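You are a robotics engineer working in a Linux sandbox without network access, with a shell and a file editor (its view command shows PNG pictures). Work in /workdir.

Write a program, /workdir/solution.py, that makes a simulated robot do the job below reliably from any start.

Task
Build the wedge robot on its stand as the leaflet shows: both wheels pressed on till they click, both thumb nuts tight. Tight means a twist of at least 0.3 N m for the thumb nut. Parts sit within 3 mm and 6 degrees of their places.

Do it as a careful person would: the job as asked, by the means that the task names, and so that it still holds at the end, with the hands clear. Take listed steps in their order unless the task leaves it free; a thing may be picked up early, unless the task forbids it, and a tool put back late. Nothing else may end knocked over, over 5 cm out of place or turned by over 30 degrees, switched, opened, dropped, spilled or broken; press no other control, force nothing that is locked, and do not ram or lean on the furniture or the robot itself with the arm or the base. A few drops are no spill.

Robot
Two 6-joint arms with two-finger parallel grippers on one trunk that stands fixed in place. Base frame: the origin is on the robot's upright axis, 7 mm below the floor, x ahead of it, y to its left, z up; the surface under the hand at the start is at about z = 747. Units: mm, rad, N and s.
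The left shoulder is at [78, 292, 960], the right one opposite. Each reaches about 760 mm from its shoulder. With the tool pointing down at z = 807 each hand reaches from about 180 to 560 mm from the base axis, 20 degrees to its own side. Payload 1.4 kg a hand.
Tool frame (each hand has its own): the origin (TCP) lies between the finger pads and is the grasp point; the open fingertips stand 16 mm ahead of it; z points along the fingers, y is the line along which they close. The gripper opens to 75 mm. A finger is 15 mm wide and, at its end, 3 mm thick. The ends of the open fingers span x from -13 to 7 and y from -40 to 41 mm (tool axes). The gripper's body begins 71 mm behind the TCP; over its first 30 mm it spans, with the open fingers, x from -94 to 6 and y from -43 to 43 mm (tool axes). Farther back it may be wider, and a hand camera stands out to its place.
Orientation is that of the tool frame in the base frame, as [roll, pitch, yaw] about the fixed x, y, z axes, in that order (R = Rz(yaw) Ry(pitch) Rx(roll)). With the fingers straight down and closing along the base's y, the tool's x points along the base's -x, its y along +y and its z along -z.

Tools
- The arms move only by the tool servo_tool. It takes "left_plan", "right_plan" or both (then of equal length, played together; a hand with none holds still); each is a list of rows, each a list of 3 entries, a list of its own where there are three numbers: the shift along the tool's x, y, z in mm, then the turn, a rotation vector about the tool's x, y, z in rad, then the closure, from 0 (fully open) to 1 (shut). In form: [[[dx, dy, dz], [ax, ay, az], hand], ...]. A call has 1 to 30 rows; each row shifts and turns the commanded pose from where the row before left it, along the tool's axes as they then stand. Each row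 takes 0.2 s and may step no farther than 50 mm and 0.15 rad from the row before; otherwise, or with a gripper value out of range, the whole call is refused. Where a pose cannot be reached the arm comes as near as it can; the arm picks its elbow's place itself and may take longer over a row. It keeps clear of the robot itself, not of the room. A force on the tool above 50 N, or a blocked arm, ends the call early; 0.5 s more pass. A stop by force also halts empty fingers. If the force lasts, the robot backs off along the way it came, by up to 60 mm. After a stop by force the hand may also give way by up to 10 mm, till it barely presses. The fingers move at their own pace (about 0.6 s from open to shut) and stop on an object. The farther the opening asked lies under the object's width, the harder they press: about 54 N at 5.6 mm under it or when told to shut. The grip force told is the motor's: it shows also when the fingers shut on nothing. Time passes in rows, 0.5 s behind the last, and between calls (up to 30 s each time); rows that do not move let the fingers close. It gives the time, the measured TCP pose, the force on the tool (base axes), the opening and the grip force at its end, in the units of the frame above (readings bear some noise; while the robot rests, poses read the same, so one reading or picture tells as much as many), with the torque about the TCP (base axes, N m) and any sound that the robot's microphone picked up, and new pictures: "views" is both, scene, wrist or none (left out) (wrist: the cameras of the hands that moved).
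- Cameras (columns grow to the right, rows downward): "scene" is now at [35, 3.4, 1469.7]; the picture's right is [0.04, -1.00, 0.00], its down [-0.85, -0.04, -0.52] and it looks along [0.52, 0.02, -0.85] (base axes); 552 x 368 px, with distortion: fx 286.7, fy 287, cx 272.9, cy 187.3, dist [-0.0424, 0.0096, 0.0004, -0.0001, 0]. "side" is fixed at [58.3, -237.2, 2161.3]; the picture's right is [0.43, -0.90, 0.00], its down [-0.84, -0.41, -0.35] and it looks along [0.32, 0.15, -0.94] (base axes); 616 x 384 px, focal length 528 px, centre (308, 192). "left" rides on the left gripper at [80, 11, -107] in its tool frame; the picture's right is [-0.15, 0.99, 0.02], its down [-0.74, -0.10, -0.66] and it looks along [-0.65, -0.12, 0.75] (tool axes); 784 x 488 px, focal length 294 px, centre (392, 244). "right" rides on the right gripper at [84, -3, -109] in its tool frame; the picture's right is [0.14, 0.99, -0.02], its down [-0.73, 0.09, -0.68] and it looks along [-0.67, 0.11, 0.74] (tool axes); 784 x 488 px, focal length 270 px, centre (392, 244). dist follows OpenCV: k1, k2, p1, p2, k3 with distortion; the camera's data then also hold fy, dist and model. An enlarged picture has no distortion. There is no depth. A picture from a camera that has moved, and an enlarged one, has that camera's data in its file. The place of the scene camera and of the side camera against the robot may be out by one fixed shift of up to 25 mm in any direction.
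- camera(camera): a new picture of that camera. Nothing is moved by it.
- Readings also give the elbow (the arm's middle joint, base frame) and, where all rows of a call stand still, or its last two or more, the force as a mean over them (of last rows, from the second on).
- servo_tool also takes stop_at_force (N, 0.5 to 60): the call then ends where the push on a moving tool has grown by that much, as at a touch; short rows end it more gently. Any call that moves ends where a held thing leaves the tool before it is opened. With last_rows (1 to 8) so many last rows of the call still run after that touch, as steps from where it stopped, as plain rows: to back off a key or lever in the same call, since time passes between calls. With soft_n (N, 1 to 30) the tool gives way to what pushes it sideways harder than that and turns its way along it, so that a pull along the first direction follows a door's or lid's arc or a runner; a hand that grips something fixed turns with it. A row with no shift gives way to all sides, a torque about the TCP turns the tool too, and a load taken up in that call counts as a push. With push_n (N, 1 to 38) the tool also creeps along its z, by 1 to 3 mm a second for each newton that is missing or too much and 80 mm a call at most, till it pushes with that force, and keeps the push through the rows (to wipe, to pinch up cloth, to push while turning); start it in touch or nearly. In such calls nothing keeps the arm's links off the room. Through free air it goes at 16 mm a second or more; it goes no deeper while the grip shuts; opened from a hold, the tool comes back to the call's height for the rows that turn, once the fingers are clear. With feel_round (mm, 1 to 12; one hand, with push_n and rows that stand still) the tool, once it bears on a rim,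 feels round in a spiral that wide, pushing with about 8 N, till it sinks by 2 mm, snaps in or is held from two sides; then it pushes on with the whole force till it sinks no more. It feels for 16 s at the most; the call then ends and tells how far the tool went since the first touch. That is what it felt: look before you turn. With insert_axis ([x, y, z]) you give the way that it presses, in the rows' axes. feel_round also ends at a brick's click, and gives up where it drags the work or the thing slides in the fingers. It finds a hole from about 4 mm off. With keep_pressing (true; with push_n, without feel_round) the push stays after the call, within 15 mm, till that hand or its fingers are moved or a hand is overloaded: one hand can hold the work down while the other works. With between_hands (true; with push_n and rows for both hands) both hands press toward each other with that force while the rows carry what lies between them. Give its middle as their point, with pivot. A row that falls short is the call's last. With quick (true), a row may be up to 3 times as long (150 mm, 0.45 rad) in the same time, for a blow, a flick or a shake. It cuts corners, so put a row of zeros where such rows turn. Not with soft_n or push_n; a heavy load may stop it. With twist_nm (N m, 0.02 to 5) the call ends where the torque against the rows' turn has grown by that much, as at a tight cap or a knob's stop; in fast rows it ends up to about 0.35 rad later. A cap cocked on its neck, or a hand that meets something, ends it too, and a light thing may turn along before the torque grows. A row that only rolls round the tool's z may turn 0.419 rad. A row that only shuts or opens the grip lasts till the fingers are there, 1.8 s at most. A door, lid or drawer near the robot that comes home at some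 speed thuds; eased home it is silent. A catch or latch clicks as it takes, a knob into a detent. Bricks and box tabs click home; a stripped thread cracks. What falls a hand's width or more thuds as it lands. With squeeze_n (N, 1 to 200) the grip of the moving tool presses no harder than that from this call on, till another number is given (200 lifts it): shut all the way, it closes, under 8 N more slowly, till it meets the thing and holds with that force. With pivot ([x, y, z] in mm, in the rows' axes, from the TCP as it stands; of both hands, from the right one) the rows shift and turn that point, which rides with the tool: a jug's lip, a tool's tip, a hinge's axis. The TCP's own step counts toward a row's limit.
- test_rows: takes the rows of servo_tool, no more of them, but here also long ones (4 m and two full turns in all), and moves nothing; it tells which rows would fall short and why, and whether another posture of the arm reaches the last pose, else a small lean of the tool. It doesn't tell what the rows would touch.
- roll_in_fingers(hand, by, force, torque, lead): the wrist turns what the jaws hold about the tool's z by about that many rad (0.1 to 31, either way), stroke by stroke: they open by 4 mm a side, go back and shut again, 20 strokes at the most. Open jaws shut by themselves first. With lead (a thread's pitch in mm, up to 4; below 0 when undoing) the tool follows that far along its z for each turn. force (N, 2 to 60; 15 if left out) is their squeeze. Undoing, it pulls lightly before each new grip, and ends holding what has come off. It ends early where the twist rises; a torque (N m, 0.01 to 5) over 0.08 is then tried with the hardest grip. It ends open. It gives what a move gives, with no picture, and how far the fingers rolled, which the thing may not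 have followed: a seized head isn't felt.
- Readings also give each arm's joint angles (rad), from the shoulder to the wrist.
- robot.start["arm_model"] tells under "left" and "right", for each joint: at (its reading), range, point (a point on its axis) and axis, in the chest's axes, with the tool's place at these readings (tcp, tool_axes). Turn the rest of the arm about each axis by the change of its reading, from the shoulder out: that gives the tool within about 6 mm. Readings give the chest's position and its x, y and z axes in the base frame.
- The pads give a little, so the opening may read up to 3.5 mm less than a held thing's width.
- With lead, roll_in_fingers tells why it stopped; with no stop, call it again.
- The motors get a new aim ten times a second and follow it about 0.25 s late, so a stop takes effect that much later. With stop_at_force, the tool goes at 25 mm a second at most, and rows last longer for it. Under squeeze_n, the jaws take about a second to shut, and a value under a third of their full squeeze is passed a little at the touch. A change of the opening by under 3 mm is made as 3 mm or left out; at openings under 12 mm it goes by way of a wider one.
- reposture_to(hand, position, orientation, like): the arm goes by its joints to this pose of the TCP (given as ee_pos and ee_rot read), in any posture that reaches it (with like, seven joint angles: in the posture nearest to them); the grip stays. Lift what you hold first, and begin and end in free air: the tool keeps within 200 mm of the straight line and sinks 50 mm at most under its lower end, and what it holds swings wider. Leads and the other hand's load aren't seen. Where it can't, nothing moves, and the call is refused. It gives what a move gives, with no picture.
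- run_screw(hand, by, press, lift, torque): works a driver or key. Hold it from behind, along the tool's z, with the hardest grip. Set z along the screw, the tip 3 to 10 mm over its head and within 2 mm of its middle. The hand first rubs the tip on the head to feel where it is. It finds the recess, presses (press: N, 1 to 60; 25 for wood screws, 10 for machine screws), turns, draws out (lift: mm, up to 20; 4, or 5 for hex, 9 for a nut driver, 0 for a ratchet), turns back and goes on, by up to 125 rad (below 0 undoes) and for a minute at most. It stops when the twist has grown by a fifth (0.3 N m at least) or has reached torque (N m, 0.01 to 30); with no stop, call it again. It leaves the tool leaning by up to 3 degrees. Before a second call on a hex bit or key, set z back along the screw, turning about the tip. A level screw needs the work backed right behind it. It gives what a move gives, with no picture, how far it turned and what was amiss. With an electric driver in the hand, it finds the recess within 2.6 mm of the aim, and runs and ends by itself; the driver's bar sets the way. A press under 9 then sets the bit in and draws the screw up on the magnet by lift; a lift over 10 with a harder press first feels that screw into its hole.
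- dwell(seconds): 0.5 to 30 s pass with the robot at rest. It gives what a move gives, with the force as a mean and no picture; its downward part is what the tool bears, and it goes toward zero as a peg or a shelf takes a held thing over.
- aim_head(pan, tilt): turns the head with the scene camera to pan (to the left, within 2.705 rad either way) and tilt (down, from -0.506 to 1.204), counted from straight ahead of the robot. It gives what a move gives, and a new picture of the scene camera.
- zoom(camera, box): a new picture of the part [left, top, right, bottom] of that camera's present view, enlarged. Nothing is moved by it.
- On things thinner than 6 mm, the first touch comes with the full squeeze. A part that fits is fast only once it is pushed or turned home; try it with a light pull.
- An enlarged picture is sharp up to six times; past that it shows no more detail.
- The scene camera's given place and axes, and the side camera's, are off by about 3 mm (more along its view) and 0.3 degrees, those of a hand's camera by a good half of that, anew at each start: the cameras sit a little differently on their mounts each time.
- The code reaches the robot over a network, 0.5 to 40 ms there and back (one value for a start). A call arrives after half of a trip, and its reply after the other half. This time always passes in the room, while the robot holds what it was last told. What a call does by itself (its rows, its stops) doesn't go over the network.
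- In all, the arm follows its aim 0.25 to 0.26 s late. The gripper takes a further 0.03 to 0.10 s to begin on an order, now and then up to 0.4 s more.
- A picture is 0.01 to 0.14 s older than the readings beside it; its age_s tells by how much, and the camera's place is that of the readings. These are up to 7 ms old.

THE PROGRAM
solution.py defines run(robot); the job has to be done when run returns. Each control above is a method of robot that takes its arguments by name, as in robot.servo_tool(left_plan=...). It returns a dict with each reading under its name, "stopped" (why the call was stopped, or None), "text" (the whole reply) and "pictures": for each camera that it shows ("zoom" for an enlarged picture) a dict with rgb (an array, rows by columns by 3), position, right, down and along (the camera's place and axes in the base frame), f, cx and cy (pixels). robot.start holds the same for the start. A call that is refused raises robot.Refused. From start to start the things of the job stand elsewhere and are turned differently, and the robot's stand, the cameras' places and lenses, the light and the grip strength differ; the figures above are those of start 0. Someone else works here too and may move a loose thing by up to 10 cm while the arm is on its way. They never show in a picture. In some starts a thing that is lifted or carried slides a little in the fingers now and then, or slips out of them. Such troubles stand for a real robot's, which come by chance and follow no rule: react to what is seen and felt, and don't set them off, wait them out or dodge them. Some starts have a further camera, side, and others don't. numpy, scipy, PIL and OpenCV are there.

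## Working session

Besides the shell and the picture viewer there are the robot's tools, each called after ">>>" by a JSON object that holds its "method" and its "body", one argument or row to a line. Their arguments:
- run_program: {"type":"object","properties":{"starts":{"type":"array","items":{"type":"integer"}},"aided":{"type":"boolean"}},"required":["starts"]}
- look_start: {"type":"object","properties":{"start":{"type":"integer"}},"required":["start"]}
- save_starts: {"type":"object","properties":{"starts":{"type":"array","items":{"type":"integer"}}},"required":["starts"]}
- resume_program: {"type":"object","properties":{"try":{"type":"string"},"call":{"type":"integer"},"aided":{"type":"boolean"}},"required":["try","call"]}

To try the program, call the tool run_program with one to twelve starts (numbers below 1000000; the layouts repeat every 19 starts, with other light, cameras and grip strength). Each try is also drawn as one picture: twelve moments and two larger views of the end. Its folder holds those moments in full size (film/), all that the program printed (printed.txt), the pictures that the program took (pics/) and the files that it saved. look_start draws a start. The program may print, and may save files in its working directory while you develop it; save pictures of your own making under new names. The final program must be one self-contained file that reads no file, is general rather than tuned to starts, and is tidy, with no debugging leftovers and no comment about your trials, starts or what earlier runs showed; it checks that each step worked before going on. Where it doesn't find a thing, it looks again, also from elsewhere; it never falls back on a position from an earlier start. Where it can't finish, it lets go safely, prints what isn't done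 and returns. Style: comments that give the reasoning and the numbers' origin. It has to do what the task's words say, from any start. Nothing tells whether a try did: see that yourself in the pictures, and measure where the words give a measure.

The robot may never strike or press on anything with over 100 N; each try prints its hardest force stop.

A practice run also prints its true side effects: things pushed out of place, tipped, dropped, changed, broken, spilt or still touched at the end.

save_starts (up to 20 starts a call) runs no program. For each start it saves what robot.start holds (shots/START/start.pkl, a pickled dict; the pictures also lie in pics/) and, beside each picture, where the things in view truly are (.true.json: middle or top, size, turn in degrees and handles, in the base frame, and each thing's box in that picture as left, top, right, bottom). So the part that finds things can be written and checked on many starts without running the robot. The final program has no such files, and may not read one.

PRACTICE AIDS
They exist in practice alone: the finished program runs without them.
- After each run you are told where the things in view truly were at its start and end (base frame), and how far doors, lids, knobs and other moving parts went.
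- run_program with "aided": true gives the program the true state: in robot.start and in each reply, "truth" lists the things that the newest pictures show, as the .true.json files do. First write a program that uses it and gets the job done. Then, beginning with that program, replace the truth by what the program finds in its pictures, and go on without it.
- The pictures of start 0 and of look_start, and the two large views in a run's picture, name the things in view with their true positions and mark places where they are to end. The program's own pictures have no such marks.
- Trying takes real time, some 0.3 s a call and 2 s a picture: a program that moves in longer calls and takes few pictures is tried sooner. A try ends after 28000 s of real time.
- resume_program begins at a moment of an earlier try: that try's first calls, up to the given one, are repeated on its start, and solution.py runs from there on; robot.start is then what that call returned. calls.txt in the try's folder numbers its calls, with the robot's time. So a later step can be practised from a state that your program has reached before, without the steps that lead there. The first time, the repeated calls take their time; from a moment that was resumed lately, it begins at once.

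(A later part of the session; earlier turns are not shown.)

```bash
cd /workdir && cat src/i_find.py src/j_route.py src/k_hands.py
```

```text
# --------------------------------------------------------- finding parts

# Chance lays up to half of a part's edges on those of other things.
SURE = .6


def face_wheel(part, view, scale):
    """Tell a wheel's sides apart by the bore, which shows dark from 22 degrees off the face."""
    if part.faced:
        return
    toward = unit(apply(inv(part.T), view.T[:3, 3]))[0]

    def brightness(radii):
        points = [(8 * np.sign(toward), r * np.cos(a), r * np.sin(a)) for r in radii for a in np.arange(16) * np.pi / 8]
        pixels = view.project(apply(part.T, scale * np.array(points)))
        u, v = np.round(pixels[view.shows(pixels)]).astype(int).T
        return view.blurred(.8)[v, u, :2].mean(1)

    bore, hub = brightness((1, 2, 2.6, 3.2)), brightness((8, 10, 12))
    if abs(toward) > .38 and len(bore) > 55 and len(hub) > 20:
        part.faced = True
        if (np.percentile(bore, 15) < .72 * np.median(hub)) == (toward > 0):
            part.T = part.T @ turn(0, 0, np.pi)


class Plan:
    """A view redrawn from straight above, one pixel a millimetre, in the board's frame."""

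    # The board with a hand's width round it, which is as far as anyone moves a part.
    CORNER, SIZE = np.array([-490, -265]), (980, 510)

    def __init__(self, bench, view):
        self.bench, self.view = bench, view
        cells = np.dstack(np.meshgrid(*map(np.arange, self.SIZE)))
        self.pixels = view.project(self.point(cells)).astype(np.float32)
        self.colour = cv2.GaussianBlur(cv2.remap(view.blurred(.8), self.pixels, None, cv2.INTER_LINEAR,
                                                 borderMode=cv2.BORDER_REFLECT), (0, 0), 1)
        view.cover(corners_of((60, 172), (-410, 410), (880, 893)))
        self.covered = view.covered
        self.cues = {}

    def point(self, cell):
        """The place of a cell, at half a part's height."""
        flat = np.asarray(cell) + self.CORNER
        return apply(self.bench.board, np.concatenate([flat, np.full(flat.shape[:-1] + (1,), 12)], -1))

    def cue(self, name):
        if name not in self.cues:
            r, g, b = self.colour.transpose(2, 0, 1) / (self.colour.max(2) + 30)
            if name == 'dark':
                # Darker than a shadow, and no wider than a wheel.
                cue = cv2.morphologyEx(np.log(self.colour.max(2) + 30), cv2.MORPH_BLACKHAT, np.ones((61, 61))) - .5
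            elif name == 'odd':
                # A shadow dims all colours alike; steel and brass differ in hue from the wood round them.
                around = cv2.medianBlur(self.colour.astype(np.uint8), 91)
                cue = np.ptp(np.log((self.colour + 30) / (around + 30.)), axis=2) - .12
            else:
                cue = {'blue': np.minimum(b - r, 2 * (b - g)), 'green': np.minimum(g - r, 2 * (g - b)),
                       'red': np.minimum(r - g, r - 2 * g + b)}[name] - .04
            self.cues[name] = np.maximum(cue, 0)
        return self.cues[name]

    def open_ground(self, things):
        """1 where the view shows something other than the robot and these things."""
        view = self.view
        view.covered = self.covered.copy()
        for shape, T in things:
            if apply(inv(view.T) @ T, shape.corners)[:, 2].min() > 10:
                view.cover(apply(T, shape.corners), 4 * view.pixels_per_mm(T[:3, 3]))
        return 1 - cv2.remap(view.covered, self.pixels, None, cv2.INTER_NEAREST, borderValue=1)


class Finder:
    """Colour proposes where a part may lie; its edges in a closer picture decide."""

    def __init__(self, bench):
        self.bench = bench
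        self.bare = None
        cells = np.dstack(np.meshgrid(*map(np.arange, Plan.SIZE))) + Plan.CORNER
        # Off the board come the leaflet's pictures, the table's edge and the floor.
        self.likely = np.interp((np.abs(cells) - bench.scale * BOARD).max(2), (10, 50), (1, .2))

    def missing(self, kind):
        return sum(part.kind is kind for part in self.bench.parts) < len(kind.seats)

    def guesses(self, kind, view, point):
        """Sets of poses for a part seen at about this point, the likeliest set first."""
        bench = self.bench
        step = np.clip(400 / kind.shape.reach, 6, 15)

        def lying(rest, level):
            foot = np.r_[view.on_level(view.project(point), level + 12)[:2], level]
            return [kind.lying(foot, yaw, rest) for yaw in kind.yaws(rest, step)]

        def tipped(poses, axes):
            return [about(apply(T, kind.shape.middle), axis) @ T for T in poses for axis in axes]

        level, brink = bench.ground_at(point)
        yield lying(kind.rests[0], level)
        if brink is not None:
            yield tipped(lying(kind.rests[0], bench.board_z - 4), [brink * angle for angle in (.25, .5, .75)])
        for rest in kind.rests[1:]:
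            yield lying(rest, level)

    def identify(self, kind, view, point, things):
        found = Fit(None)
        for guesses in self.guesses(kind, view, point):
            prior = belief((10, 10, 4), (.05, .05, .2), pose(guesses[0][:3, :3].T))
            other = seek(view, kind.shape, guesses, prior, min(kind.shape.reach, 32), things,
                         level=True, grain=np.clip(kind.shape.reach / 30, .9, 2))
            if other.length > 2 * kind.shape.reach:
                found = best_of([found, other])
            if found.support > .8:
                break
        return found

    def add(self, part, view):
        """A picture gives the distance to 1.5 % at worst; the ground under the part gives it better."""
        bench = self.bench
        face_wheel(part, view, bench.scale)
        ray = part.middle - view.T[:3, 3]
        farther = -bench.over_ground(apply(part.T, part.shape.corners)) / ray[2]
        if abs(farther) < .015:
            part.T = shift(*(farther * ray)) @ part.T
        bench.parts.append(part)

    def scan(self, camera, plans, kinds):
        """Add the missing parts of these kinds that the plans show."""
        bench = self.bench
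        # The surest colours first, so that the parts they find are out of the way of the vaguer ones.
        for colour in ('red', 'blue', 'green', 'dark', 'odd'):
            likely = self.likely.copy()
            for _ in range(6):
                wanted = [kind for kind in kinds if kind.cue == colour and self.missing(kind)]
                if not wanted:
                    break
                things = bench.things()
                cue = np.max([plan.cue(colour) * plan.open_ground(things + bench.fixtures[1:]) for plan in plans], 0)
                cue = cv2.GaussianBlur(cue * likely, (0, 0), 8)
                u, v = np.unravel_index(cue.argmax(), cue.shape)[::-1]
                if cue.max() < .008:
                    break
                point = plans[0].point((u, v))
                view = camera.look(point, max(kind.shape.reach for kind in wanted) + 30)
                fits = {self.identify(kind, view, point, things): kind for kind in wanted}
                found = max(fits, key=lambda f: (f.support - SURE) * f.length)
                if found.support > SURE:
                    self.add(Part(fits[found], found.T), view)
                else:
                    cv2.circle(likely, (int(u), int(v)), 28, 0, -1)

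    def from_head(self, kinds):
        bench = self.bench
        bench.park()
        plans = [Plan(bench, bench.rig.look(apply(bench.board, (x, y, 10)), 140))
                 for x, y in product((-300, 0, 300), (-110, 90))]
        if self.bare is None:
            marked = np.min([np.where(plan.open_ground([]), plan.cue('odd') + plan.cue('dark'), 1)
                             for plan in plans], axis=0)
            self.bare = cv2.distanceTransform((marked < .12).astype(np.uint8), cv2.DIST_L2, 3)
        self.scan(bench.rig, plans, kinds)

    def bare_round(self, point):
        """How far from this point the first look showed nothing on the board, not even a wheel's chock."""
        u, v = (apply(inv(self.bench.board), point)[:2] - Plan.CORNER).astype(int)
        return self.bare[v, u]

    def from_hand(self, arm, kinds):
        self.scan(arm, [Plan(self.bench, arm.look())], kinds)

    def search(self, kinds):
        """With the head first; then with the hands, which also see the strip that the robot's shelf hides."""
        bench = self.bench
        if any(map(self.missing, kinds)):
            self.from_head(kinds)
        for (x, y), arm in product(((250, 230), (250, -30), (400, 250), (400, 30)), bench.rig.arms[::-1]):
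            if not any(map(self.missing, kinds)):
                break
            bench.park(arm)
            arm.closure = 0.
            bench.travel(arm, pose(rz(-arm.sign * 100 * DEG) @ TOOL_DOWN @ rotv([0, .2, 0]),
                                   (x, arm.sign * y, bench.board_z + (190 if x < 300 else 150))))
            self.from_hand(arm, kinds)


# -------------------------------------------------------- choosing grips

class Move:
    """One carry: the part's pose at both ends, among those that look alike, and how it is held."""

    def __init__(self, arm, grip, start, goal, last):
        self.arm, self.grip, self.last = arm, grip, last
        (_, self.start, self.opening), self.goal = start, goal[1]
        self.cost = start[0] + goal[0] + grip.cost


class Router:
    """Finds a grip that fits both where a part lies and at its seat, else a place to set it down and grip anew."""

    def __init__(self, bench, finder):
        self.bench, self.finder = bench, finder

    def holds(self, part, T, spares=(22, 10), grips=None):
        """For each arm and grip that can hold the part at T: the cost, the part's pose and the fingers' opening."""
        best = {}
        # A part that seems to lie in the board shows only how far the heights are out.
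        sunk = max(0, -self.bench.over_ground(apply(T, part.shape.corners)))
        for t, grip in product([np.eye(4)], grips) if grips else product(part.kind.turns, part.kind.grips):
            tool = T @ t @ grip.T
            if tool[2, 2] > -.6:
                continue
            rooms = {arm: min(arm.room(tool), arm.room(shift(0, 0, 25) @ tool)) for arm in self.bench.rig.arms}
            if max(rooms.values()) < .03:
                continue
            for spare in spares:
                opening = min(OPENING, grip.width + spare)
                crowding = self.bench.crowding(shift(0, 0, sunk) @ tool, opening, part)
                if crowding is None:
                    continue
                for arm, room in rooms.items():
                    cost = crowding + .3 / max(room, 1e-3) + (spares[0] - spare) / 8 + 8 * tool[2, 1] ** 2
                    if room > .03 and cost < best.get((arm, grip), [np.inf])[0]:
                        best[arm, grip] = cost, T @ t, opening
                if crowding < 1.5:
                    break
        return best

    def starts(self, part):
        """The holds where it lies. Out of their reach it is taken askew, and the closing pads right it."""
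        holds = self.holds(part, part.T)
        for angle, arm in product((.15, .3), self.bench.rig.arms):
            axis = unit(np.cross(part.middle - arm.foot, EZ))
            holds = holds or self.holds(part, about(part.middle, angle * axis) @ part.T)
            holds = holds or self.holds(part, about(part.middle, -angle * axis) @ part.T)
        return holds

    @staticmethod
    def link(starts, goals, last=False):
        moves = [Move(*key, start, goals[key], last) for key, start in starts.items() if key in goals]
        return min(moves, key=lambda move: move.cost, default=None)

    def free_spot(self, part, arm, distance):
        """A bare place on the board with room round it, at about this distance from an arm."""
        bench, reach = self.bench, part.shape.reach
        spots = apply(bench.board, corners_of(range(-330, 331, 15), range(-110, 111, 15), [0]))
        crowd = np.min([norm((spots - apply(T, shape.middle))[:, :2], axis=1) - shape.reach
                        for shape, T in bench.things(part)], axis=0) - reach
        # Wheels and ramp will stand out from the chassis.
        crowd = np.minimum(crowd, norm((spots - apply(bench.place, (0, -25, 0)))[:, :2], axis=1) - 140 - reach)
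        bare = np.array([self.finder.bare_round(spot) for spot in spots]) - .8 * reach
        merit = (np.minimum(crowd, 70) + 10 * np.minimum(crowd - 5, 0) + 10 * np.minimum(bare - 5, 0)
                 - .4 * np.abs(norm((spots - arm.foot)[:, :2], axis=1) - distance) + np.minimum(spots[:, 0] - 330, 0))
        return spots[merit.argmax()]

    def stops(self, part, rests, distances=(360,)):
        spots = [self.free_spot(part, *choice) for choice in product(self.bench.rig.arms, distances)]
        return [self.holds(part, part.kind.lying(spot, yaw, rest), [22])
                for spot in spots for rest in rests for yaw in part.kind.yaws(rest, 30)]

    def next_move(self, part, goals):
        """The first carry of the cheapest way to one of these holds; each setting down counts 4."""
        starts = self.starts(part)
        direct = self.link(starts, goals, True)
        ways = [(direct.cost, direct)] if direct else []
        if not starts or not goals:
            raise Trouble(f'there is no room to grip the {part.kind.name}')
        if direct and direct.cost < min(cost + grip.cost for (_, grip), (cost, *_) in goals.items()) + 6:
            return direct
        usual = part.kind.rests[:1]
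        for choices in ((usual,), (usual, (300, 440, 520)), (part.kind.rests, (330, 450))):
            stops = self.stops(part, *choices)
            firsts = [(stop, move) for stop in stops if (move := self.link(starts, stop))]
            lasts = [(stop, move) for stop in stops if (move := self.link(stop, goals))]
            for (here, first), (there, last) in product(firsts, lasts):
                if here is there:
                    ways.append((first.cost + 4 + last.cost, first))
                elif middle := self.link(here, there):
                    ways.append((first.cost + 4 + middle.cost + 4 + last.cost, first))
            if ways:
                return min(ways, key=lambda way: way[0])[1]
        raise Trouble(f'no chain of grips brings the {part.kind.name} to its seat')


# ----------------------------------------------------- fetching the parts

class Fetcher:
    """Brings a part into a hand, held so that it can go to its seat."""

    def __init__(self, bench):
        self.bench = bench
        self.finder = Finder(bench)
        self.router = Router(bench, self.finder)

    def check(self, arm, part):
        """Look at a loose part from close by. If it has gone, it is forgotten and sought anew."""
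        bench, kind = self.bench, part.kind
        view = arm.look(part.middle, part.shape.reach + 22)
        found = seek(view, part.shape, [part.T], belief(6, .05), 14, bench.things(part), grain=.9)
        if found.support < .75:
            found = best_of([found, self.finder.identify(kind, view, part.middle, bench.things(part))])
        if found.support < SURE + .04:
            bench.parts.remove(part)
            self.finder.from_hand(arm, [kind])
            return False
        # A small difference lies in the cameras, and so holds for the neighbours as well.
        error = apply(found.T, part.shape.middle) - part.middle
        for other in bench.parts:
            if other is not part and other.seat is None and norm(error) < 12 and norm(other.middle - part.middle) < 130:
                other.T = shift(*error) @ other.T
        part.T = found.T
        face_wheel(part, view, bench.scale)
        return True

    def face(self, part):
        arm, T = self.bench.vantage(part.middle, lambda _, eye: abs(unit(apply(inv(part.T), eye))[0]))
        self.bench.park(arm)
        arm.closure = 0.
        self.bench.travel(arm, T)
        self.check(arm, part)

    def take(self, part, move):
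        bench, arm = self.bench, move.arm
        chosen = inv(part.T) @ move.start

        def tool(height):
            T = part.T @ chosen @ move.grip.T
            return shift(*(height * unit(EZ - T[2, 1] * T[:3, 1]))) @ T

        bench.park(arm)
        arm.closure = 1 - move.opening / OPENING
        bench.travel(arm, tool(45 if arm.room(tool(45)) > 0 else 30))
        if not self.check(arm, part):
            return False
        if arm.room(tool(0)) < -.02 or bench.clearance(apply(tool(0), hand_points(round(move.opening))), part)[0] < -1:
            return False
        arm.glide(tool(28), tool(0), step=7)
        arm.nudge(tool(0))
        hold = inv(arm.tool) @ part.T @ chosen
        arm.fingers(0, squeeze_n=HARDEST)
        # The pads give by about a millimetre.
        if abs(arm.width + 1 - move.grip.width) > 4.5:
            arm.fingers(move.opening)
            arm.glide(tool(28))
            return False
        # Closing has centred the part between the pads.
        arm.held, arm.hold = part, shift(0, -(hold @ move.grip.T)[1, 3], 0) @ hold
        arm.source = part.T @ chosen
        arm.glide(tool(20))
        return True

    def in_hand(self, arm, view, others=()):
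        """Measure how the held part sits in the fingers; it may have slid or swung between the pads."""
        shape, T = arm.held.shape, arm.tool @ arm.hold
        if arm.width < 5:
            raise Trouble(f'the {arm.held.kind.name} slipped out')
        prior = belief(2.5, .05)
        found = best_of([fit([view], shape, T, prior, 2.5, others), seek(view, shape, [T], prior, 7, others, grain=.8)])
        if found.support < SURE + .05:
            pads = apply(arm.tool, 10 * EZ)
            guesses = [shift(*(drop * EZ)) @ about(pads, angle * arm.tool[:3, 1]) @ T
                       for angle in np.arange(-.6, .61, .075) for drop in (0, -5)]
            found = best_of([found, seek(view, shape, guesses, belief(4, .1), 12, others, grain=1.)])
        if found.support < SURE - .1:
            raise Trouble(f'the {arm.held.kind.name} is not seen in the hand')
        arm.hold = inv(arm.tool) @ found.T

    def let_go(self, arm, spare=10):
        arm.held.T = arm.tool @ arm.hold
        arm.held = None
        arm.withdraw(arm.width + spare)

    def set_down(self, arm, goal):
        part = arm.held
        self.bench.travel(arm, shift(0, 0, 18) @ goal @ inv(arm.hold))
        try:
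            self.in_hand(arm, arm.look(apply(arm.tool @ arm.hold, part.shape.middle), part.shape.reach + 15))
        except Trouble as trouble:
            print(f'{trouble}; it is set down as it was gripped')
        # 7 mm too low covers the error in height, and presses with some 3 N.
        arm.glide(*(shift(0, 0, z) @ goal @ inv(arm.hold) for z in (10, -7)), step=3)
        self.let_go(arm, 20)

    def put_aside(self, part):
        router, starts = self.router, self.router.starts(part)
        moves = [move for stop in router.stops(part, part.kind.rests[:1]) if (move := router.link(starts, stop))]
        move = min(moves, key=lambda move: move.cost, default=None)
        if move and self.take(part, move):
            self.set_down(move.arm, move.goal)

    def clear_way(self, kind, T):
        """Loose parts that lie where this one goes, or would be shut in by it, are put aside first."""
        for _ in range(3):
            near = [part for part in self.bench.parts if part.seat is None and part.kind is not kind
                    and min(kind.shape.gap(apply(inv(T) @ part.T, part.shape.corners) + lift * EZ - out * kind.out).min()
                            for lift in (0, 15) for out in (0, 25)) < 14]
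            if near:
                self.put_aside(near[0])

    def fetch(self, kind, seat):
        """The arm that now holds a part of this kind, and the part's goal on the chassis."""
        bench = self.bench
        for _ in range(9):
            self.finder.search([kind])
            loose = [part for part in bench.parts if part.kind is kind and part.seat is None]
            if not loose:
                raise Trouble(f'no {kind.name} is to be seen')
            part = min(loose, key=lambda part: norm(part.middle - (bench.place @ seat)[:3, 3]))
            if not part.faced:
                self.face(part)
                continue
            move = self.router.next_move(part, self.router.holds(part, bench.place @ seat, [5]))
            if not self.take(part, move):
                continue
            if move.last:
                return move.arm, inv(bench.place) @ move.goal
            self.set_down(move.arm, move.goal)
        raise Trouble(f'the {kind.name} could not be picked up')
```

```bash
cd /workdir && cat src/l_build.py src/m_fast.py src/n_job.py; cat dev/harness.py; cat tools/log.sh tools/sub.py
```

```text
# ------------------------------------------------------ seating the parts

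def lock(view, shape, T, others):
    """Fit something large that is known to some millimetres."""
    prior, ray = belief(3, .012), unit(apply(T, shape.middle) - view.T[:3, 3])
    found = best_of([fit([view], shape, T, prior, 2.5, others), fit([view], shape, T, prior, 6, others)])
    for span, enough in ((9, .75), (20, SURE)):
        if found.support < enough:
            guesses = [shift(*(ray * farther * span)) @ T for farther in (-.45, 0, .45)]
            found = best_of([found, seek(view, shape, guesses, prior, span, others, grain=.9)])
    return found


class Placer:
    """Brings a held part into its seat."""

    def __init__(self, bench, fetcher):
        self.bench, self.fetcher = bench, fetcher

    def locate(self, view, others):
        """The chassis in a view, or None where too little of it shows."""
        found = lock(view, self.bench.assembly, self.bench.place, others)
        # The more edge is in view, the less of it can fit by chance.
        return found.T if found.length > 180 and found.support > .5 + 45 / found.length else None

    def watch(self, arm):
        """The other hand looks from the side, where the held part hides the chassis from its own hand's camera."""
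        bench, part = self.bench, arm.held
        other, = (a for a in bench.rig.arms if a is not arm)
        middle = apply(bench.place, 25 * EZ)
        if bench.parked(other):
            busy = apply(arm.tool, hand_points(round(arm.width)))
            options = []
            for way, distance, lean in product(range(50, 131, 10), (190, 220, 250), (10, 20)):
                R = rz(other.sign * (way - 180) * DEG) @ TOOL_DOWN
                T = pose(R @ rotv([0, -lean * DEG, 0]), middle + distance * R[:, 0] + 55 * EZ)
                points = apply(T, hand_points(OPENING))
                apart = norm(points[::3, None] - busy[::3], axis=2).min()
                if other.room(T) > .05 and min(bench.clearance(points)) > 12 and apart > 60:
                    options.append((abs(way - 90) + distance / 2 - lean + bench.behind(points), T))
            if not options:
                return None
            other.closure = 0.
            bench.travel(other, min(options, key=lambda option: option[0])[1])
        view = other.look(middle, 100)
        held = arm.tool @ arm.hold
        seen = lock(view, part.shape, held, bench.things() + [(finger_shape(round(arm.width)), arm.tool)])
        chassis = self.locate(view, bench.loose() + [(part.shape, seen.T)])
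        if chassis is None or seen.support < SURE:
            return None
        return held @ inv(seen.T) @ chassis

    def gauge(self, arm, goal):
        """The held part's pose against its goal. Both come from one picture, so the arm's errors drop out."""
        bench, part = self.bench, arm.held
        middle = apply(arm.tool @ arm.hold, part.shape.middle)
        view = arm.look((2 * middle + bench.place[:3, 3]) / 3, max(65, .8 * part.shape.reach))
        self.fetcher.in_hand(arm, view, bench.things())
        chassis = None
        if part.kind.name != 'plate':
            chassis = self.locate(view, bench.loose() + [(part.shape, arm.tool @ arm.hold)])
        if chassis is None:
            chassis = self.watch(arm)
        if chassis is not None:
            bench.move_chassis(chassis)
        return inv(bench.place @ goal) @ arm.tool @ arm.hold

    def tool_for(self, arm, goal, offset):
        return self.bench.place @ goal @ shift(*offset) @ inv(arm.hold)

    def stir(self, arm, goal, rows, depths, radii, forces):
        """Press the part toward its seat while the aim circles, as one feels a peg into its hole.

        Depth, radius and force are given at these rows and run evenly between them.
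        """
        kind, seat = arm.held.kind, self.bench.place @ goal
        across = np.roll(kind.out, 1)
        point = apply(arm.hold, np.zeros(3) if kind.name == 'ramp' else kind.shape.middle)
        aims = []
        for row in range(rows[-1]):
            depth, radius, force = (np.interp(row, rows, values) for values in (depths, radii, forces))
            offset = depth * kind.out + rotv(row * np.pi / 3 * kind.out) @ across * radius
            # A part that goes on two studs has to find its heading as well.
            twist = .005 * radius * np.sin(.45 * row) * (kind.name in ('ramp', 'plate'))
            aim = arm.aim_for(seat @ shift(*offset) @ turn(0, 0, twist) @ inv(arm.hold))
            aims.append(arm.pressing(aim, -force * seat[:3, :3] @ kind.out, point))
        arm.send(aims)
        return self.gauge(arm, goal)[:3, 3] @ kind.out

    def start(self, arm, goal):
        """Line the held part up and get it started in its seat; returns how far it has yet to go."""
        bench, kind = self.bench, arm.held.kind
        way = [(kind.entry + 5) * kind.out]
        if kind.name == 'motor':
            # The shaft goes down the wall's slot while the gearbox keeps 5 mm off the wall's top.
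            way = [(-5, 0, 30), (-5, 0, 18), (-2, 0, 11)]
        bench.travel(arm, shift(0, 0, 2) @ self.tool_for(arm, goal, way[0] + 8 * kind.out))
        self.gauge(arm, goal)
        # Friction keeps the part some 3 mm inside the aim's circle. The force stays under
        # the 6 N from which the board slides on the table.
        for wide, force in ((3.5, 1.5), (6, 2.5), (7.5, 3), (9, 3.5)):
            seated = self.tool_for(arm, goal, np.zeros(3))
            if arm.room(seated) < -.03 or min(bench.clearance(apply(seated, hand_points(round(arm.width))))) < -1:
                raise Trouble(f'the {kind.name} sits badly in the fingers')
            arm.settle(self.tool_for(arm, goal, way[0]))
            self.gauge(arm, goal)
            if way[1:]:
                arm.glide(*(self.tool_for(arm, goal, offset) for offset in way), step=3)
            depth = self.stir(arm, goal, (3, 14, 20, 34, 50, 60),
                              (np.dot(way[-1], kind.out),) + tuple(kind.entry - d for d in (0, 2, 3, 4, 5)),
                              (0, 2.5, 2.5, wide, 2, 0), (0, 0, force / 2, force / 2, force, force))
            if depth < kind.entry - 2.5:
                return depth
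            arm.glide(*(self.tool_for(arm, goal, offset) for offset in way[::-1]))
        raise Trouble(f'the {kind.name} does not find its seat')

    def insert(self, arm, goal):
        """A force that meets nothing throws the soft wrist aside, so it is put on only where the part sticks."""
        depth, force = self.start(arm, goal), arm.held.kind.force
        for share in () if arm.held.kind.name == 'nut' else (0, .5, 1):
            depth = self.stir(arm, goal, (0, 18, 26, 30), (depth - 3, -2, -1, 0), (2, 2.5, 1, 0),
                              (share * force, share * force, force, force))
            if depth < 3:
                break

    def inspect(self, arm, part, goal):
        """The pose of a part against its goal, as this hand sees it after letting go."""
        bench = self.bench
        view = arm.look((2 * part.middle + bench.place[:3, 3]) / 3, max(70, part.shape.reach))
        found = lock(view, part.shape, part.T, bench.things(part))
        if found.support < SURE:
            raise Trouble(f'the {part.kind.name} is not where it was left')
        part.T = found.T
        chassis = self.locate(view, bench.loose())
        if chassis is not None:
            bench.move_chassis(chassis)
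        return inv(bench.place @ goal) @ found.T


# --------------------------------------------------- making the parts fast

# The task asks for 0.3 N m; the reading is good to 0.1.
TWIST = .55
LOBE = 60 * DEG


def arc(start, end):
    """Angles for rows that turn no faster than the soft wrist follows."""
    return np.r_[np.linspace(start, end, int(abs(end - start) / .13) + 2)[1:], end]


class Fastener:
    """Works on parts that are already on the chassis."""

    def __init__(self, bench, router, placer):
        self.bench, self.router, self.placer = bench, router, placer

    def straddle(self, part, seat, grips):
        """Put the open fingers round a part, in the best of these grips."""
        bench = self.bench
        holds = self.router.holds(part, bench.place @ seat, [12], grips)
        if not holds:
            raise Trouble(f'there is no room to grip the mounted {part.kind.name}')
        arm, grip = min(holds, key=lambda key: holds[key][0] + key[1].cost)
        bench.park(arm)
        arm.closure = 1 - holds[arm, grip][2] / OPENING

        def tool(height):
            return bench.place @ seat @ shift(0, 0, height) @ grip.T

        bench.travel(arm, tool(32))
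        self.placer.inspect(arm, part, seat)
        arm.settle(tool(28))
        arm.glide(tool(0), step=4)
        arm.nudge(tool(0))
        if arm.tool[2, 3] > tool(5)[2, 3]:
            raise Trouble(f'the fingers came down on the {part.kind.name}')
        return arm

    def snap(self, wheel, seat, clicks):
        """A wheel clicks at up to 30 N, but the board slides at 6: so squeeze it against its motor's far end."""
        bench, scale = self.bench, self.bench.scale
        arm = self.straddle(wheel, seat, grips_from_above((-25 * scale, 0, 0), 69 * scale, [90, 270]))
        arm.fingers(0, squeeze_n=HARDEST)
        # Sliding the wheel on may have raised the motor in its pocket.
        arm.send([arm.pressing(arm.aim, -force * EZ, 10 * EZ) for force in (0, 2, 4, 6, 8, 8, 8)])
        span = arm.width / scale
        arm.withdraw(OPENING)
        # Over motor and wheel the fingers read 68.7 mm before the click and 67.2 after it.
        if bench.rig.clicks == clicks and not 66 < span < 67.7:
            raise Trouble('the wheel did not click')
        return arm

    def stroke_range(self, nut, seat):
        """The arm and grip that turn a nut by most lobes at a time, and the lowest and highest yaw for them."""
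        bench, options = self.bench, []
        for arm, grip in product(bench.rig.arms, nut.kind.grips):
            tools = [bench.place @ seat @ turn(0, 0, yaw * DEG) @ grip.T for yaw in range(0, 360, 10)]
            free = [arm.room(T) > .04 and (bench.crowding(T, grip.width + 12, nut) or np.inf) < 3 for T in tools]
            for low in range(36):
                count = (2 * free + [False])[low:].index(False)
                if count > 7 and not free[low - 1]:
                    lobes = min((count - 2) // 6, 3)
                    spare = (count - 1) * 10 * DEG - lobes * LOBE
                    options.append((lobes + spare / 3 - .15 * grip.cost, arm, grip,
                                    (low * 10 - 5) * DEG + spare / 2, (low + count - 1) * 10 * DEG))
        if not options:
            raise Trouble('no hand has room to turn the nut')
        return max(options, key=lambda option: option[0])[1:]

    def tighten(self, nut, seat):
        """The wrist's own roll would swing the fingers round, so each stroke turns the hand about the stud."""
        bench = self.bench
        arm, grip, low, high = self.stroke_range(nut, seat)
        seen = inv(bench.place @ seat) @ nut.T

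        def tool(yaw, lift=0):
            return bench.place @ seat @ shift(0, 0, seen[2, 3] + lift) @ turn(0, 0, yaw) @ grip.T

        def flats():
            return high - (high - heading(seen[:3, 0])) % LOBE

        bench.park(arm)
        arm.closure = 1 - (grip.width + 12) / OPENING
        bench.travel(arm, tool(flats(), 25))
        first = seen = self.placer.inspect(arm, nut, seat)
        turned = 0.
        while True:
            yaw = flats()
            arm.glide(tool(yaw))
            arm.nudge(tool(yaw))
            arm.fingers(0, squeeze_n=30)
            if abs(arm.width + 1 - grip.width) > 4.5:
                raise Trouble('the fingers missed the nut')
            turned += yaw - low
            # Till the thread has caught, the nut is pressed lightly on it.
            twist = self.stroke(arm, tool, yaw, low, seen[2, 3] < .6, 2. * (seen[2, 3] > first[2, 3] - .7))
            if twist > TWIST:
                arm.withdraw(grip.width + 12)
                return arm
            arm.ease()
            arm.fingers(grip.width + 12)
            arm.follow([tool(a) for a in arc(low, high - (high - low) % LOBE)])
            seen = self.placer.inspect(arm, nut, seat)
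            # The thread's pitch is 1 mm.
            if turned / (2 * np.pi) > first[2, 3] - seen[2, 3] + 2.5:
                raise Trouble('the nut turns without going down')

    def stroke(self, arm, tool, yaw, end, nearly_down, press):
        """Turn till the end or till it is tight, in short steps where it may become so. Returns the twist."""
        twist = 0.
        while yaw > end and twist < TWIST:
            step = np.interp(twist, (.1, .4), (10, 3)) * DEG if nearly_down else np.inf
            angles = arc(yaw, max(end, yaw - step))
            aims = [arm.pressing(arm.aim_for(tool(a)), -press * EZ, 10 * EZ) for a in angles]
            yaw = angles[-1]
            if arm.send(aims, **({} if nearly_down else dict(twist_nm=.4)))['stopped']:
                yaw += as_six(arm.tool @ inv(tool(yaw)))[5]
                nearly_down = True
            twist = arm.torque[2]
        return twist

    def drift(self):
        """How far the chassis has slid along its stand, as the head sees both."""
        bench = self.bench
        bench.park()
        view = bench.rig.look(apply(bench.place, (0, -15, 15)), 105)
        chassis = lock(view, bench.assembly, bench.place, bench.loose())
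        stand = seek(view, stand_shape(bench.scale), [chassis.T], belief((2, 10, .3), (.002, .002, .03)), 20,
                     [(bench.assembly, chassis.T)], level=True, grain=.9)
        if min(chassis.support, stand.support) < SURE:
            raise Trouble('the stand is not to be seen')
        return (inv(stand.T) @ chassis.T)[1, 3]

    def centre(self, plate):
        """The stand holds the chassis only from the sides; slide it back to its place by the plate's handle."""
        for _ in range(3):
            drift = self.drift()
            if abs(drift) < 1.5:
                return
            arm = self.straddle(plate, plate.seat, plate.kind.grips)
            arm.fingers(0, squeeze_n=HARDEST)
            way, start = -np.sign(drift) * self.bench.place[:3, 1], arm.tool
            for lead in np.arange(abs(drift), abs(drift) + 16, 1.5):
                arm.glide(shift(*(lead * way)) @ start, step=2)
                if (arm.tool - start)[:3, 3] @ way > abs(drift) - .5:
                    break
            arm.withdraw(arm.width + 12)


# ---------------------------------------------------------------- the job

class Builder:
    def __init__(self, bench):
        self.bench = bench
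        self.fetcher = Fetcher(bench)
        self.placer = Placer(bench, self.fetcher)
        self.fastener = Fastener(bench, self.fetcher.router, self.placer)

    def open_seats(self):
        return [(kind, seat) for kind in self.bench.kinds for seat in kind.seats
                if not any(part.seat is seat for part in self.bench.parts)]

    def place(self, kind, seat):
        """A part of this kind in this seat, perhaps from an earlier attempt, and the arm that looks at it."""
        bench = self.bench
        for part in bench.parts:
            if part.kind is kind and kind.sits(inv(bench.place @ seat) @ part.T, kind.short):
                arm, T = bench.vantage(part.middle)
                bench.park(arm)
                arm.closure = 0.
                bench.travel(arm, T)
                return arm, part
        self.fetcher.clear_way(kind, bench.place @ seat)
        arm, goal = self.fetcher.fetch(kind, seat)
        part = arm.held
        self.placer.insert(arm, goal)
        self.fetcher.let_go(arm)
        return arm, part

    def mount(self, kind, seat):
        clicks = self.bench.rig.clicks
        arm, part = self.place(kind, seat)
        if not kind.sits(self.placer.inspect(arm, part, seat), kind.short):
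            raise Trouble(f'the {kind.name} does not sit in its place')
        if kind.name in ('wheel', 'nut'):
            arm = self.fastener.tighten(part, seat) if kind.name == 'nut' else self.fastener.snap(part, seat, clicks)
            if not kind.sits(self.placer.inspect(arm, part, seat)):
                raise Trouble(f'the {kind.name} is fast short of its place')
        self.bench.mounted(part, seat)

    def free_hand(self, arm):
        """After trouble: put back what the hand holds, look for what it has lost, and bring it clear."""
        bench, part = self.bench, arm.held
        if part and arm.width > 5:
            out = (arm.tool @ arm.hold)[:3, :3] @ part.kind.out if part.kind.name == 'wheel' else EZ
            arm.ease()
            arm.glide(shift(*(20 * out)) @ arm.tool)
            self.fetcher.set_down(arm, arm.source)
        elif part:
            arm.held = None
            bench.parts.remove(part)
            bench.travel(arm, bench.raised(arm, shift(0, 0, 20) @ arm.tool))
            arm.fingers(OPENING)
            self.fetcher.finder.from_hand(arm, [part.kind])
        elif not bench.parked(arm):
            arm.withdraw(arm.width + 10)

    def free_hands(self):
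        for arm in self.bench.rig.arms:
            for _ in range(3):
                try:
                    self.free_hand(arm)
                    break
                except Trouble as trouble:
                    print(trouble)

    def insist(self, step, *arguments):
        """Try a step afresh after each trouble; tells whether it worked in the end."""
        for _ in range(7):
            try:
                step(*arguments)
                return True
            except Trouble as trouble:
                print(trouble)
                self.free_hands()
        return False

    def build(self):
        """The leaflet's steps, each only once those before it are done."""
        self.insist(self.fetcher.finder.search, self.bench.kinds)
        if all(self.insist(self.mount, *job) for job in self.open_seats()):
            self.insist(self.fastener.centre, *(part for part in self.bench.parts if part.kind.name == 'plate'))
        self.insist(self.bench.park)


def survey(rig):
    for arm in rig.arms:
        arm.swing_to(park_pose(arm))
    rig.aim_head(0, 1.05)
    calibration = Calibration(rig, find_chassis(rig))
    calibration.run()
    return Bench(rig, calibration.scale, calibration.place)


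def run(robot):
    try:
        builder = Builder(survey(Rig(robot)))
    except Trouble as trouble:
        print(f'Nothing is built: {trouble}.')
        return
    builder.build()
    left = [kind.name for kind, _ in builder.open_seats()]
    print(f"Not done: {', '.join(left)}." if left else 'The wedge robot is built.')

# ---- development harness (never part of the final file)
import pickle, time, os, traceback
np.set_printoptions(precision=2,suppress=True,linewidth=220)
LOG=[]; TAG=['']; VIEWS=[]; BASE=[0]; TRUTH={}
_logf=open('dev.txt','w',buffering=1)
def say(*a): print(f'[{len(LOG)+BASE[0]}]',*[round(float(x),2) if isinstance(x,float) else x for x in a],file=_logf)
def six(T):
    s=as_six(T); s[3:]/=DEG; return s
_call=Rig.call
T_START=time.time(); LIMIT=[400,600]
class Halt(BaseException): pass
def _logged(self,name,**k):
    if len(LOG)>LIMIT[0] or time.time()-T_START>LIMIT[1]: say('HALT'); raise Halt()
    r=_call(self,name,**k)
    LOG.append(dict(name=name,tag=TAG[0],args=k,state={a:b for a,b in self.state.items() if a not in('pictures','text','truth')},truth=r.get('truth'),text=r['text'],aim={a.side:a.aim.copy() for a in self.arms},tool={a.side:a.tool for a in self.arms}))
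    if r['stopped']: say('STOP',name,r['stopped'])
    if name!='zoom':
        for l in r['text'].split('\n'):
            if l and not l.startswith(('t:','left_','right_','chest','head pan','left joints','right joints')): say('   TEXT',l[:250])
    return r
Rig.call=_logged
_picture=Rig.picture
def _pic(self,camera,T,point,radius):
    v=_picture(self,camera,T,point,radius)
    VIEWS.append(dict(n=len(LOG)+BASE[0],tag=TAG[0],camera=camera,T=T.copy(),f=v.f,cx=v.centre[0]+.5,cy=v.centre[1]+.5,tool={a.side:a.tool for a in self.arms},width={a.side:a.width for a in self.arms},mount={a.side:a.mount for a in self.arms},truth=LOG[-1]['truth'],fits=[]))
    v.log=VIEWS[-1]
    return v
Rig.picture=_pic
_fit=fit
def fit(views,shape,T,*a,**k):
    F=_fit(views,shape,T,*a,**k)
    for v in views:
        if hasattr(v,'log'): v.log['fits'].append((getattr(shape,'name','chassis' if len(shape.at)>500 else '?'),inv(v.T)@F.T,F.support,F.length))
    return F
def save(**k): pickle.dump(dict(log=LOG,views=VIEWS,**k),open('log.pkl','wb'))
def name_shapes(bench):
    bench.chassis.name='chassis'
    for k in bench.kinds: k.shape.name=k.name
def setup(robot):
    rig=Rig(robot); rig.first=robot.start; t=time.time()
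    for a in rig.arms: a.swing_to(park_pose(a))
    rig.aim_head(0,1.05)
    cal=Calibration(rig,find_chassis(rig)); say('rough',six(cal.rough)); cal.run()
    say('scale',round(cal.scale*100,2),'place',six(cal.place),'time',time.time()-t,'scenefix',apply(rig.scene_fix,cal.place[:3,3])-cal.place[:3,3],six(rig.scene_fix)[3:])
    for a in rig.arms: say(a.side,a.errors/DEG)
    say(np.array([l[3].support for l in cal.looks]),np.sqrt((cal.misses(cal.values)**2).mean(0))/[1,1,1,DEG,DEG,DEG])
    bench=Bench(rig,cal.scale,cal.place); name_shapes(bench)
    return bench
def checkpoint(bench,label):
    rig=bench.rig; n=len(LOG)+BASE[0]; say('CHECKPOINT',label,n)
    pickle.dump(dict(n=n,t=rig.state['t'],first=rig.first,lenses=rig.lenses,fix=rig.scene_fix,scale=bench.scale,place=bench.place,state=rig.state,
      parts=[(p.kind.name,p.T,None if p.seat is None else [i for i,s in enumerate(p.kind.seats) if s is p.seat][0]) for p in bench.parts],
      arms=[dict(errors=a.errors,mount=a.mount,aim=a.aim,closure=a.closure,hold=a.hold,held=None if a.held is None else bench.parts.index(a.held)) for a in rig.arms]),open(f'cp_{n}.pkl','wb'))
def restore(robot,path):
    D=pickle.load(open(path,'rb')); BASE[0]=D['n']
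    class F: start=D['first']
    rig=Rig(F); rig.first=D['first']; rig.robot=robot; rig.state=robot.start if 'left_ee_pos' in robot.start else D['state']; rig.lenses=D['lenses']; rig.scene_fix=D['fix']
    bench=Bench(rig,D['scale'],D['place']); name_shapes(bench); K={k.name:k for k in bench.kinds}
    for name,T,seat in D['parts']:
        p=Part(K[name],T); p.seat=None if seat is None else K[name].seats[seat]; bench.parts.append(p)
    for a,d in zip(rig.arms,D['arms']):
        a.__dict__.update(d); a.held=None if d['held'] is None else bench.parts[d['held']]
    return bench
def truth_parts(bench):
    bench.rig.look(); K={k.name:k for k in bench.kinds}; K['pack']=K['battery']
    for t in {(t['name'],round(t['centre'][1]/10)):t for e in LOG for t in e['truth'] or []}.values():
        k=K.get(t['name'].split()[-1])
        if 'chassis' in t['name']: say('true chassis',t['centre'],t['yaw'],t['foot_top_z'])
        if not k: continue
        yaws={'motor':(0,180),'wheel':(90,270),'ramp':(0,180)}.get(k.name,(0,))
        G=[pose(rz((t['yaw']+y)*DEG),t['centre'])@shift(*-k.shape.middle) for y in yaws]
        if len(G)>1:
            V=bench.rig.look(np.array(t['centre']),60); Fs=[seek(V,k.shape,[g],belief(4,.02),12,level=True) for g in G]; say(k.name,t['yaw'],[round(f.support,2) for f in Fs]); G=[G[np.argmax([f.support for f in Fs])]]
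        bench.parts.append(Part(k,G[0]))
#!/bin/bash
# log.sh run from to [width]
awk -v a=${2:-0} -v b=${3:-9999} '{ if (match($0,/^\[[0-9]+\]/)) n=substr($0,2,RLENGTH-2)+0; if (n>=a && n<=b) print }' /workdir/runs/$1/dev.txt | sed 's/  */ /g; s/\[ /[/g; s/\. / /g; s/, / /g' | cut -c1-${4:-170}
def sub(f,a,b):
    f='/workdir/src/'+f if '/' not in f else f
    s=open(f).read(); assert s.count(a)==1,(f,a,s.count(a)); open(f,'w').write(s.replace(a,b,1))
```

```bash
cd /workdir && ls runs | tail -20; ls tmp | head -80; ls pics | head; cat tools/show.py; cat tools/lib.py; ls runs/021_start37; ls runs/021_start37/pics | head
```

```text
017_start0
017_start18
017_start21
017_start4
018_start0
018_start21
018_start37
018_start4
019_start0
019_start2
019_start23
019_start37
020_start2
020_start37
020_start38
020_start4
021_start2
021_start37
021_start38
021_start4
a.png
b.png
c.png
calerr.py
ch.pkl
ch2.pkl
chdata.py
cue.py
dev.txt
ed.py
face.py
find_test.py
r1.txt
r2.txt
route_test.py
t.py
t1.py
t10.py
t2.py
t3.py
t4.py
t5.py
t6.py
t7.py
t8.py
t9.py
# show.py run n1 n2 ... : pictures of these calls with the last fit of each shape
exec(open('/workdir/tools/lib.py').read())
D=load(sys.argv[1]); sh={k.name:k.shape for k in kit(D['scale'])}; sh['chassis']=chassis_shape(D['scale'])
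args=[a for a in sys.argv[2:] if '=' not in a]; opt=dict(a.split('=') for a in sys.argv[2:] if '=' in a); ims=[]; lab=[]
for a in args:
    lo,hi=(list(map(int,a.split('-')))*2)[:2] if '-' in a else (int(a),int(a))
    for v in D['views']:
        if lo<=v['n']<=hi:
            V=view_of(v); best={}
            for n,T,s,l in v['fits']:
                if n in sh and (n not in best or s>best[n][1]-float(opt.get('tol',.05))): best[n]=(T,s,l)
            if v['camera']!='scene':
                for c in finger_shape(round(v['width'][v['camera']])).hulls+[PALM]: V.cover(apply(v['tool'][v['camera']],c),2)
            ims.append(V.rgb if 'raw' in opt else draw(V,[(sh[n],V.T@b[0]) for n,b in best.items()])); lab.append(f"{v['n']} {v['camera']} "+' '.join(f'{n} {b[1]:.2f}/{b[2]:.0f}' for n,b in best.items()))
sheet(ims,opt.get('out','/workdir/tmp/a.png'),min(len(ims),int(opt.get('cols',3))),float(opt.get('s',.75)),lab)
import sys,glob,os,pickle,time,json
sys.path.insert(0,'/workdir/tools')
from logv import sheet,ortho
for _f in sorted(glob.glob('/workdir/src/*.py')): exec(compile(open(_f).read(),_f,'exec'))
np.set_printoptions(precision=2,suppress=True,linewidth=170)
def draw(view,items,others=(),up=1,cover=True):
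    im=view.rgb.copy()
    if cover:
        cs,_=cv2.findContours(view.covered,cv2.RETR_LIST,cv2.CHAIN_APPROX_NONE); cv2.drawContours(im,cs,-1,(255,0,255),1)
    im=cv2.resize(im,None,fx=up,fy=up,interpolation=cv2.INTER_CUBIC)
    for k,(shape,T) in enumerate(items):
        e=Edges(view,shape,T,list(others)+[x for j,x in enumerate(items) if j!=k])
        if len(e.at)==0: continue
        pl,st=e.search(3); hit=(np.abs(pl)<3*np.hypot(.3,.08*e.zoom)[:,None]).any(1)
        for p,h in zip(e.pixel,hit):
            cv2.circle(im,tuple(np.round(((p+.5)*up-.5)*16).astype(int)),18,(0,255,0) if h else (0,100,255),-1,cv2.LINE_AA,4)
    return im
def six(T):
    s=as_six(T); s[3:]/=DEG; return s
def readpose(state,side): return pose(Rotation.from_euler('xyz',state[side+'_ee_rot']).as_matrix(),state[side+'_ee_pos'])
def bundle(build,P,free,items,span=1.,iters=3,sig=2.):
    """items: list of [view,T,scale]; refines P and T in place."""
    P0=dict(P)
    for it in range(iters):
        n=len(free); H=np.eye(n)/sig**2; g=np.array([(P0[k]-P[k]) for k in free])/sig**2
        cache={}; sup=[]
        for item in items:
            view,T,s=item[:3]; oth=item[3] if len(item)>3 else ()
            if s not in cache:
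                var=[]
                for k in free:
                    m=build({**P,k:P[k]+.002},s); m.solids=[]; var.append(m)
                cache[s]=(build(P,s),var)
            m,var=cache[s]
            F=fit([view],m,T,belief(20,.2),span,oth); item[1]=T=F.T; sup.append(F.support)
            e=Edges(view,m,T,oth)
            if len(e.at)<10: continue
            pl,st=e.search(np.clip(span*np.median(e.zoom),3,45))
            tr=st/(1+(pl/np.maximum(span*e.zoom*.5,.9)[:,None])**2)**2; pk=tr.argmax(1); r=np.arange(len(pk))
            w=tr[r,pk]*e.weight/8/np.hypot(.3,.08*e.zoom)**2; res=pl[r,pk]
            eye=apply(inv(T),view.T[:3,3]); Jp=np.zeros((len(res),n))
            for j,mv in enumerate(var):
                if len(mv.at)!=len(m.at): continue
                at,*_,idx=mv.seen_from(eye); full=np.full((len(m.at),3),np.nan); full[idx]=at
                d=rowdot((full[e.index]-e.at)/.002,e.slope[:,:3]); Jp[:,j]=np.where(np.abs(d)<10*e.zoom,d,0)
            Jp=np.nan_to_num(Jp); A=e.slope; AA=np.linalg.inv(A.T@(A*w[:,None])+belief(20,.2)); B=Jp.T@(A*w[:,None])
            H+=Jp.T@(Jp*w[:,None])-B@AA@B.T; g+=Jp.T@(w*res)-B@AA@(A.T@(w*res))
        d=np.linalg.solve(H,g)
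        for k,x in zip(free,d): P[k]+=1.3*x
    sd=np.sqrt(np.diag(np.linalg.inv(H)))
    print('span',span,'support',np.round(np.percentile(sup,[0,25,50,100]),2),' '.join(f'{k}={P[k]:.2f}'+(f'(±{e:.2f})' if e>.08 else '') for k,e in zip(free,sd)))
    return sup
def load(run):
    run=run if '/' in run else sorted(glob.glob(f'/workdir/runs/{run}*'))[0]
    D=pickle.load(open(run+'/log.pkl','rb')); fs=sorted(glob.glob(run+'/pics/*_zoom.png'),key=lambda f:int(os.path.basename(f).split('_')[0]))
    for v,f in zip(D['views'],fs[len(fs)-len(D['views']):]): v['file']=f
    return D
def view_of(v):
    return View(dict(rgb=cv2.imread(v['file'])[...,::-1],f=v['f'],cx=v['cx'],cy=v['cy']),v['T'])
class FakeRobot:
    class Refused(Exception): pass
    def __init__(s,n): s.start=pickle.load(open(f'/workdir/shots/{n}/start.pkl','rb'))
def plane_img(V,T,xr,yr,res,grid=10,gain=1.):
    gx=np.arange(xr[0],xr[1],1/res)+.5/res; gy=np.arange(yr[0],yr[1],1/res)+.5/res; X,Y=np.meshgrid(gx,gy)
    im=cv2.remap(V.rgb,V.project(apply(T,np.dstack([X,Y,0*X]))).astype(np.float32),None,cv2.INTER_CUBIC)
    im=np.clip(im*gain,0,255).astype(np.uint8); o=im.copy()
    for k in range(-500,500,grid):
        u=int((k-xr[0])*res);v=int((k-yr[0])*res); cv2.line(o,(u,0),(u,9999),(0,255,255),1); cv2.line(o,(0,v),(9999,v),(0,255,255),1)
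    im=cv2.addWeighted(im,.8,o,.2,0)
    for k in range(-500,500,grid):
        u=int((k-xr[0])*res);v=int((k-yr[0])*res); cv2.putText(im,str(k),(u-8,im.shape[0]-4),0,.35,(255,0,0),1); cv2.putText(im,str(k),(2,v+3),0,.35,(255,0,0),1)
    return im
class Fd:
    def bare_round(s,p): return 200
def true_bench(n):
    rig=Rig(FakeRobot(n)); tr={}
    for f in glob.glob(f'/workdir/shots/{n}/pics/*.true.json'):
        x=json.load(open(f))
        for t in (x if isinstance(x,list) else x['things']): tr[t['name'],t['centre'][1]]=t
    if n==4: tr[0]=dict(name='chassis',centre=[436,-8,784],yaw=-92,size=[148],foot_top_z=[763])
    ch=[t for t in tr.values() if 'chassis' in t['name']][0]; s=max(ch['size'])/150
    b=Bench(rig,s,pose(rz(ch['yaw']*DEG),ch['centre'][:2]+[ch['foot_top_z'][0]])); K={k.name:k for k in b.kinds}; K['pack']=K['battery']; rng=np.random.default_rng(n)
    for t in tr.values():
        k=K.get(t['name'].split()[-1])
        if k: b.parts.append(Part(k,pose(rz((t['yaw']+(rng.choice([90,270]) if k.name=='wheel' else 0))*DEG),t['centre'])@shift(*-k.shape.middle)))
    return b
calls.txt
dev.txt
film
film.png
log.pkl
pics
printed.txt
solution.py
000_left.json
000_left.png
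000_right.json
000_right.png
000_scene.json
000_scene.png
000_side.json
000_side.png
004_scene.json
004_scene.png
```

View /workdir/start0/pics/000_scene.png

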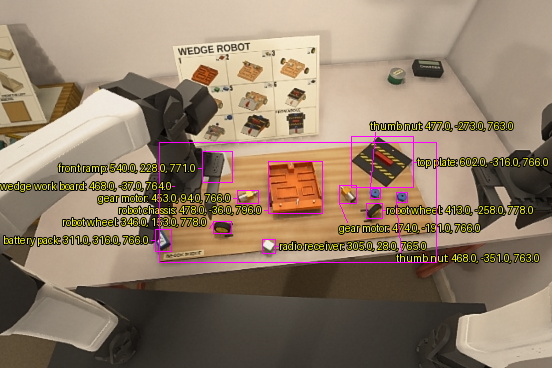

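```bash
cd /workdir && ls runs | head -20; ls runs/001_start0/pics 2>/dev/null | head -40; cat runs/001_start0/calls.txt | head -30
```

```text
002_start0
003_start0
004_start0
005_start15
005_start2
006_start15
006_start2
007_start2
008_start18
008_start4
009_start18
009_start2
010_start2
011_start2
012_start2
013_start2
014_start2
014_start21
015_start0
015_start4cat: runs/001_start0/calls.txt: No such file or directory
```

```bash
cd /workdir && ls runs/002_start0/pics | head -40; cat runs/002_start0/calls.txt | cut -c1-160 | head -30
```

```text
000_left.json
000_left.png
000_right.json
000_right.png
000_scene.json
000_scene.png
000_side.json
000_side.png
001_zoom.json
001_zoom.png
002_zoom.json
002_zoom.png
003_zoom.json
003_zoom.png
004_zoom.json
004_zoom.png
005_zoom.json
005_zoom.png
006_zoom.json
006_zoom.png
007_zoom.json
007_zoom.png
008_zoom.json
008_zoom.png
009_zoom.json
009_zoom.png
010_zoom.json
010_zoom.png
1 0.1 s zoom
2 0.1 s zoom
3 0.1 s zoom
4 0.2 s zoom
5 0.2 s zoom
6 0.2 s zoom
7 0.2 s zoom
8 0.3 s zoom
9 0.3 s zoom
10 0.4 s zoom
```

```bash
cd /workdir && python3 -c "
import cv2,numpy as np
ims=[cv2.resize(cv2.imread(f'runs/002_start0/pics/{i:03d}_zoom.png'),(552,368)) for i in range(1,7)]
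cv2.imwrite('tmp/a.png',np.vstack([np.hstack(ims[:3]),np.hstack(ims[3:])]))"
```

```text
(no output)
```

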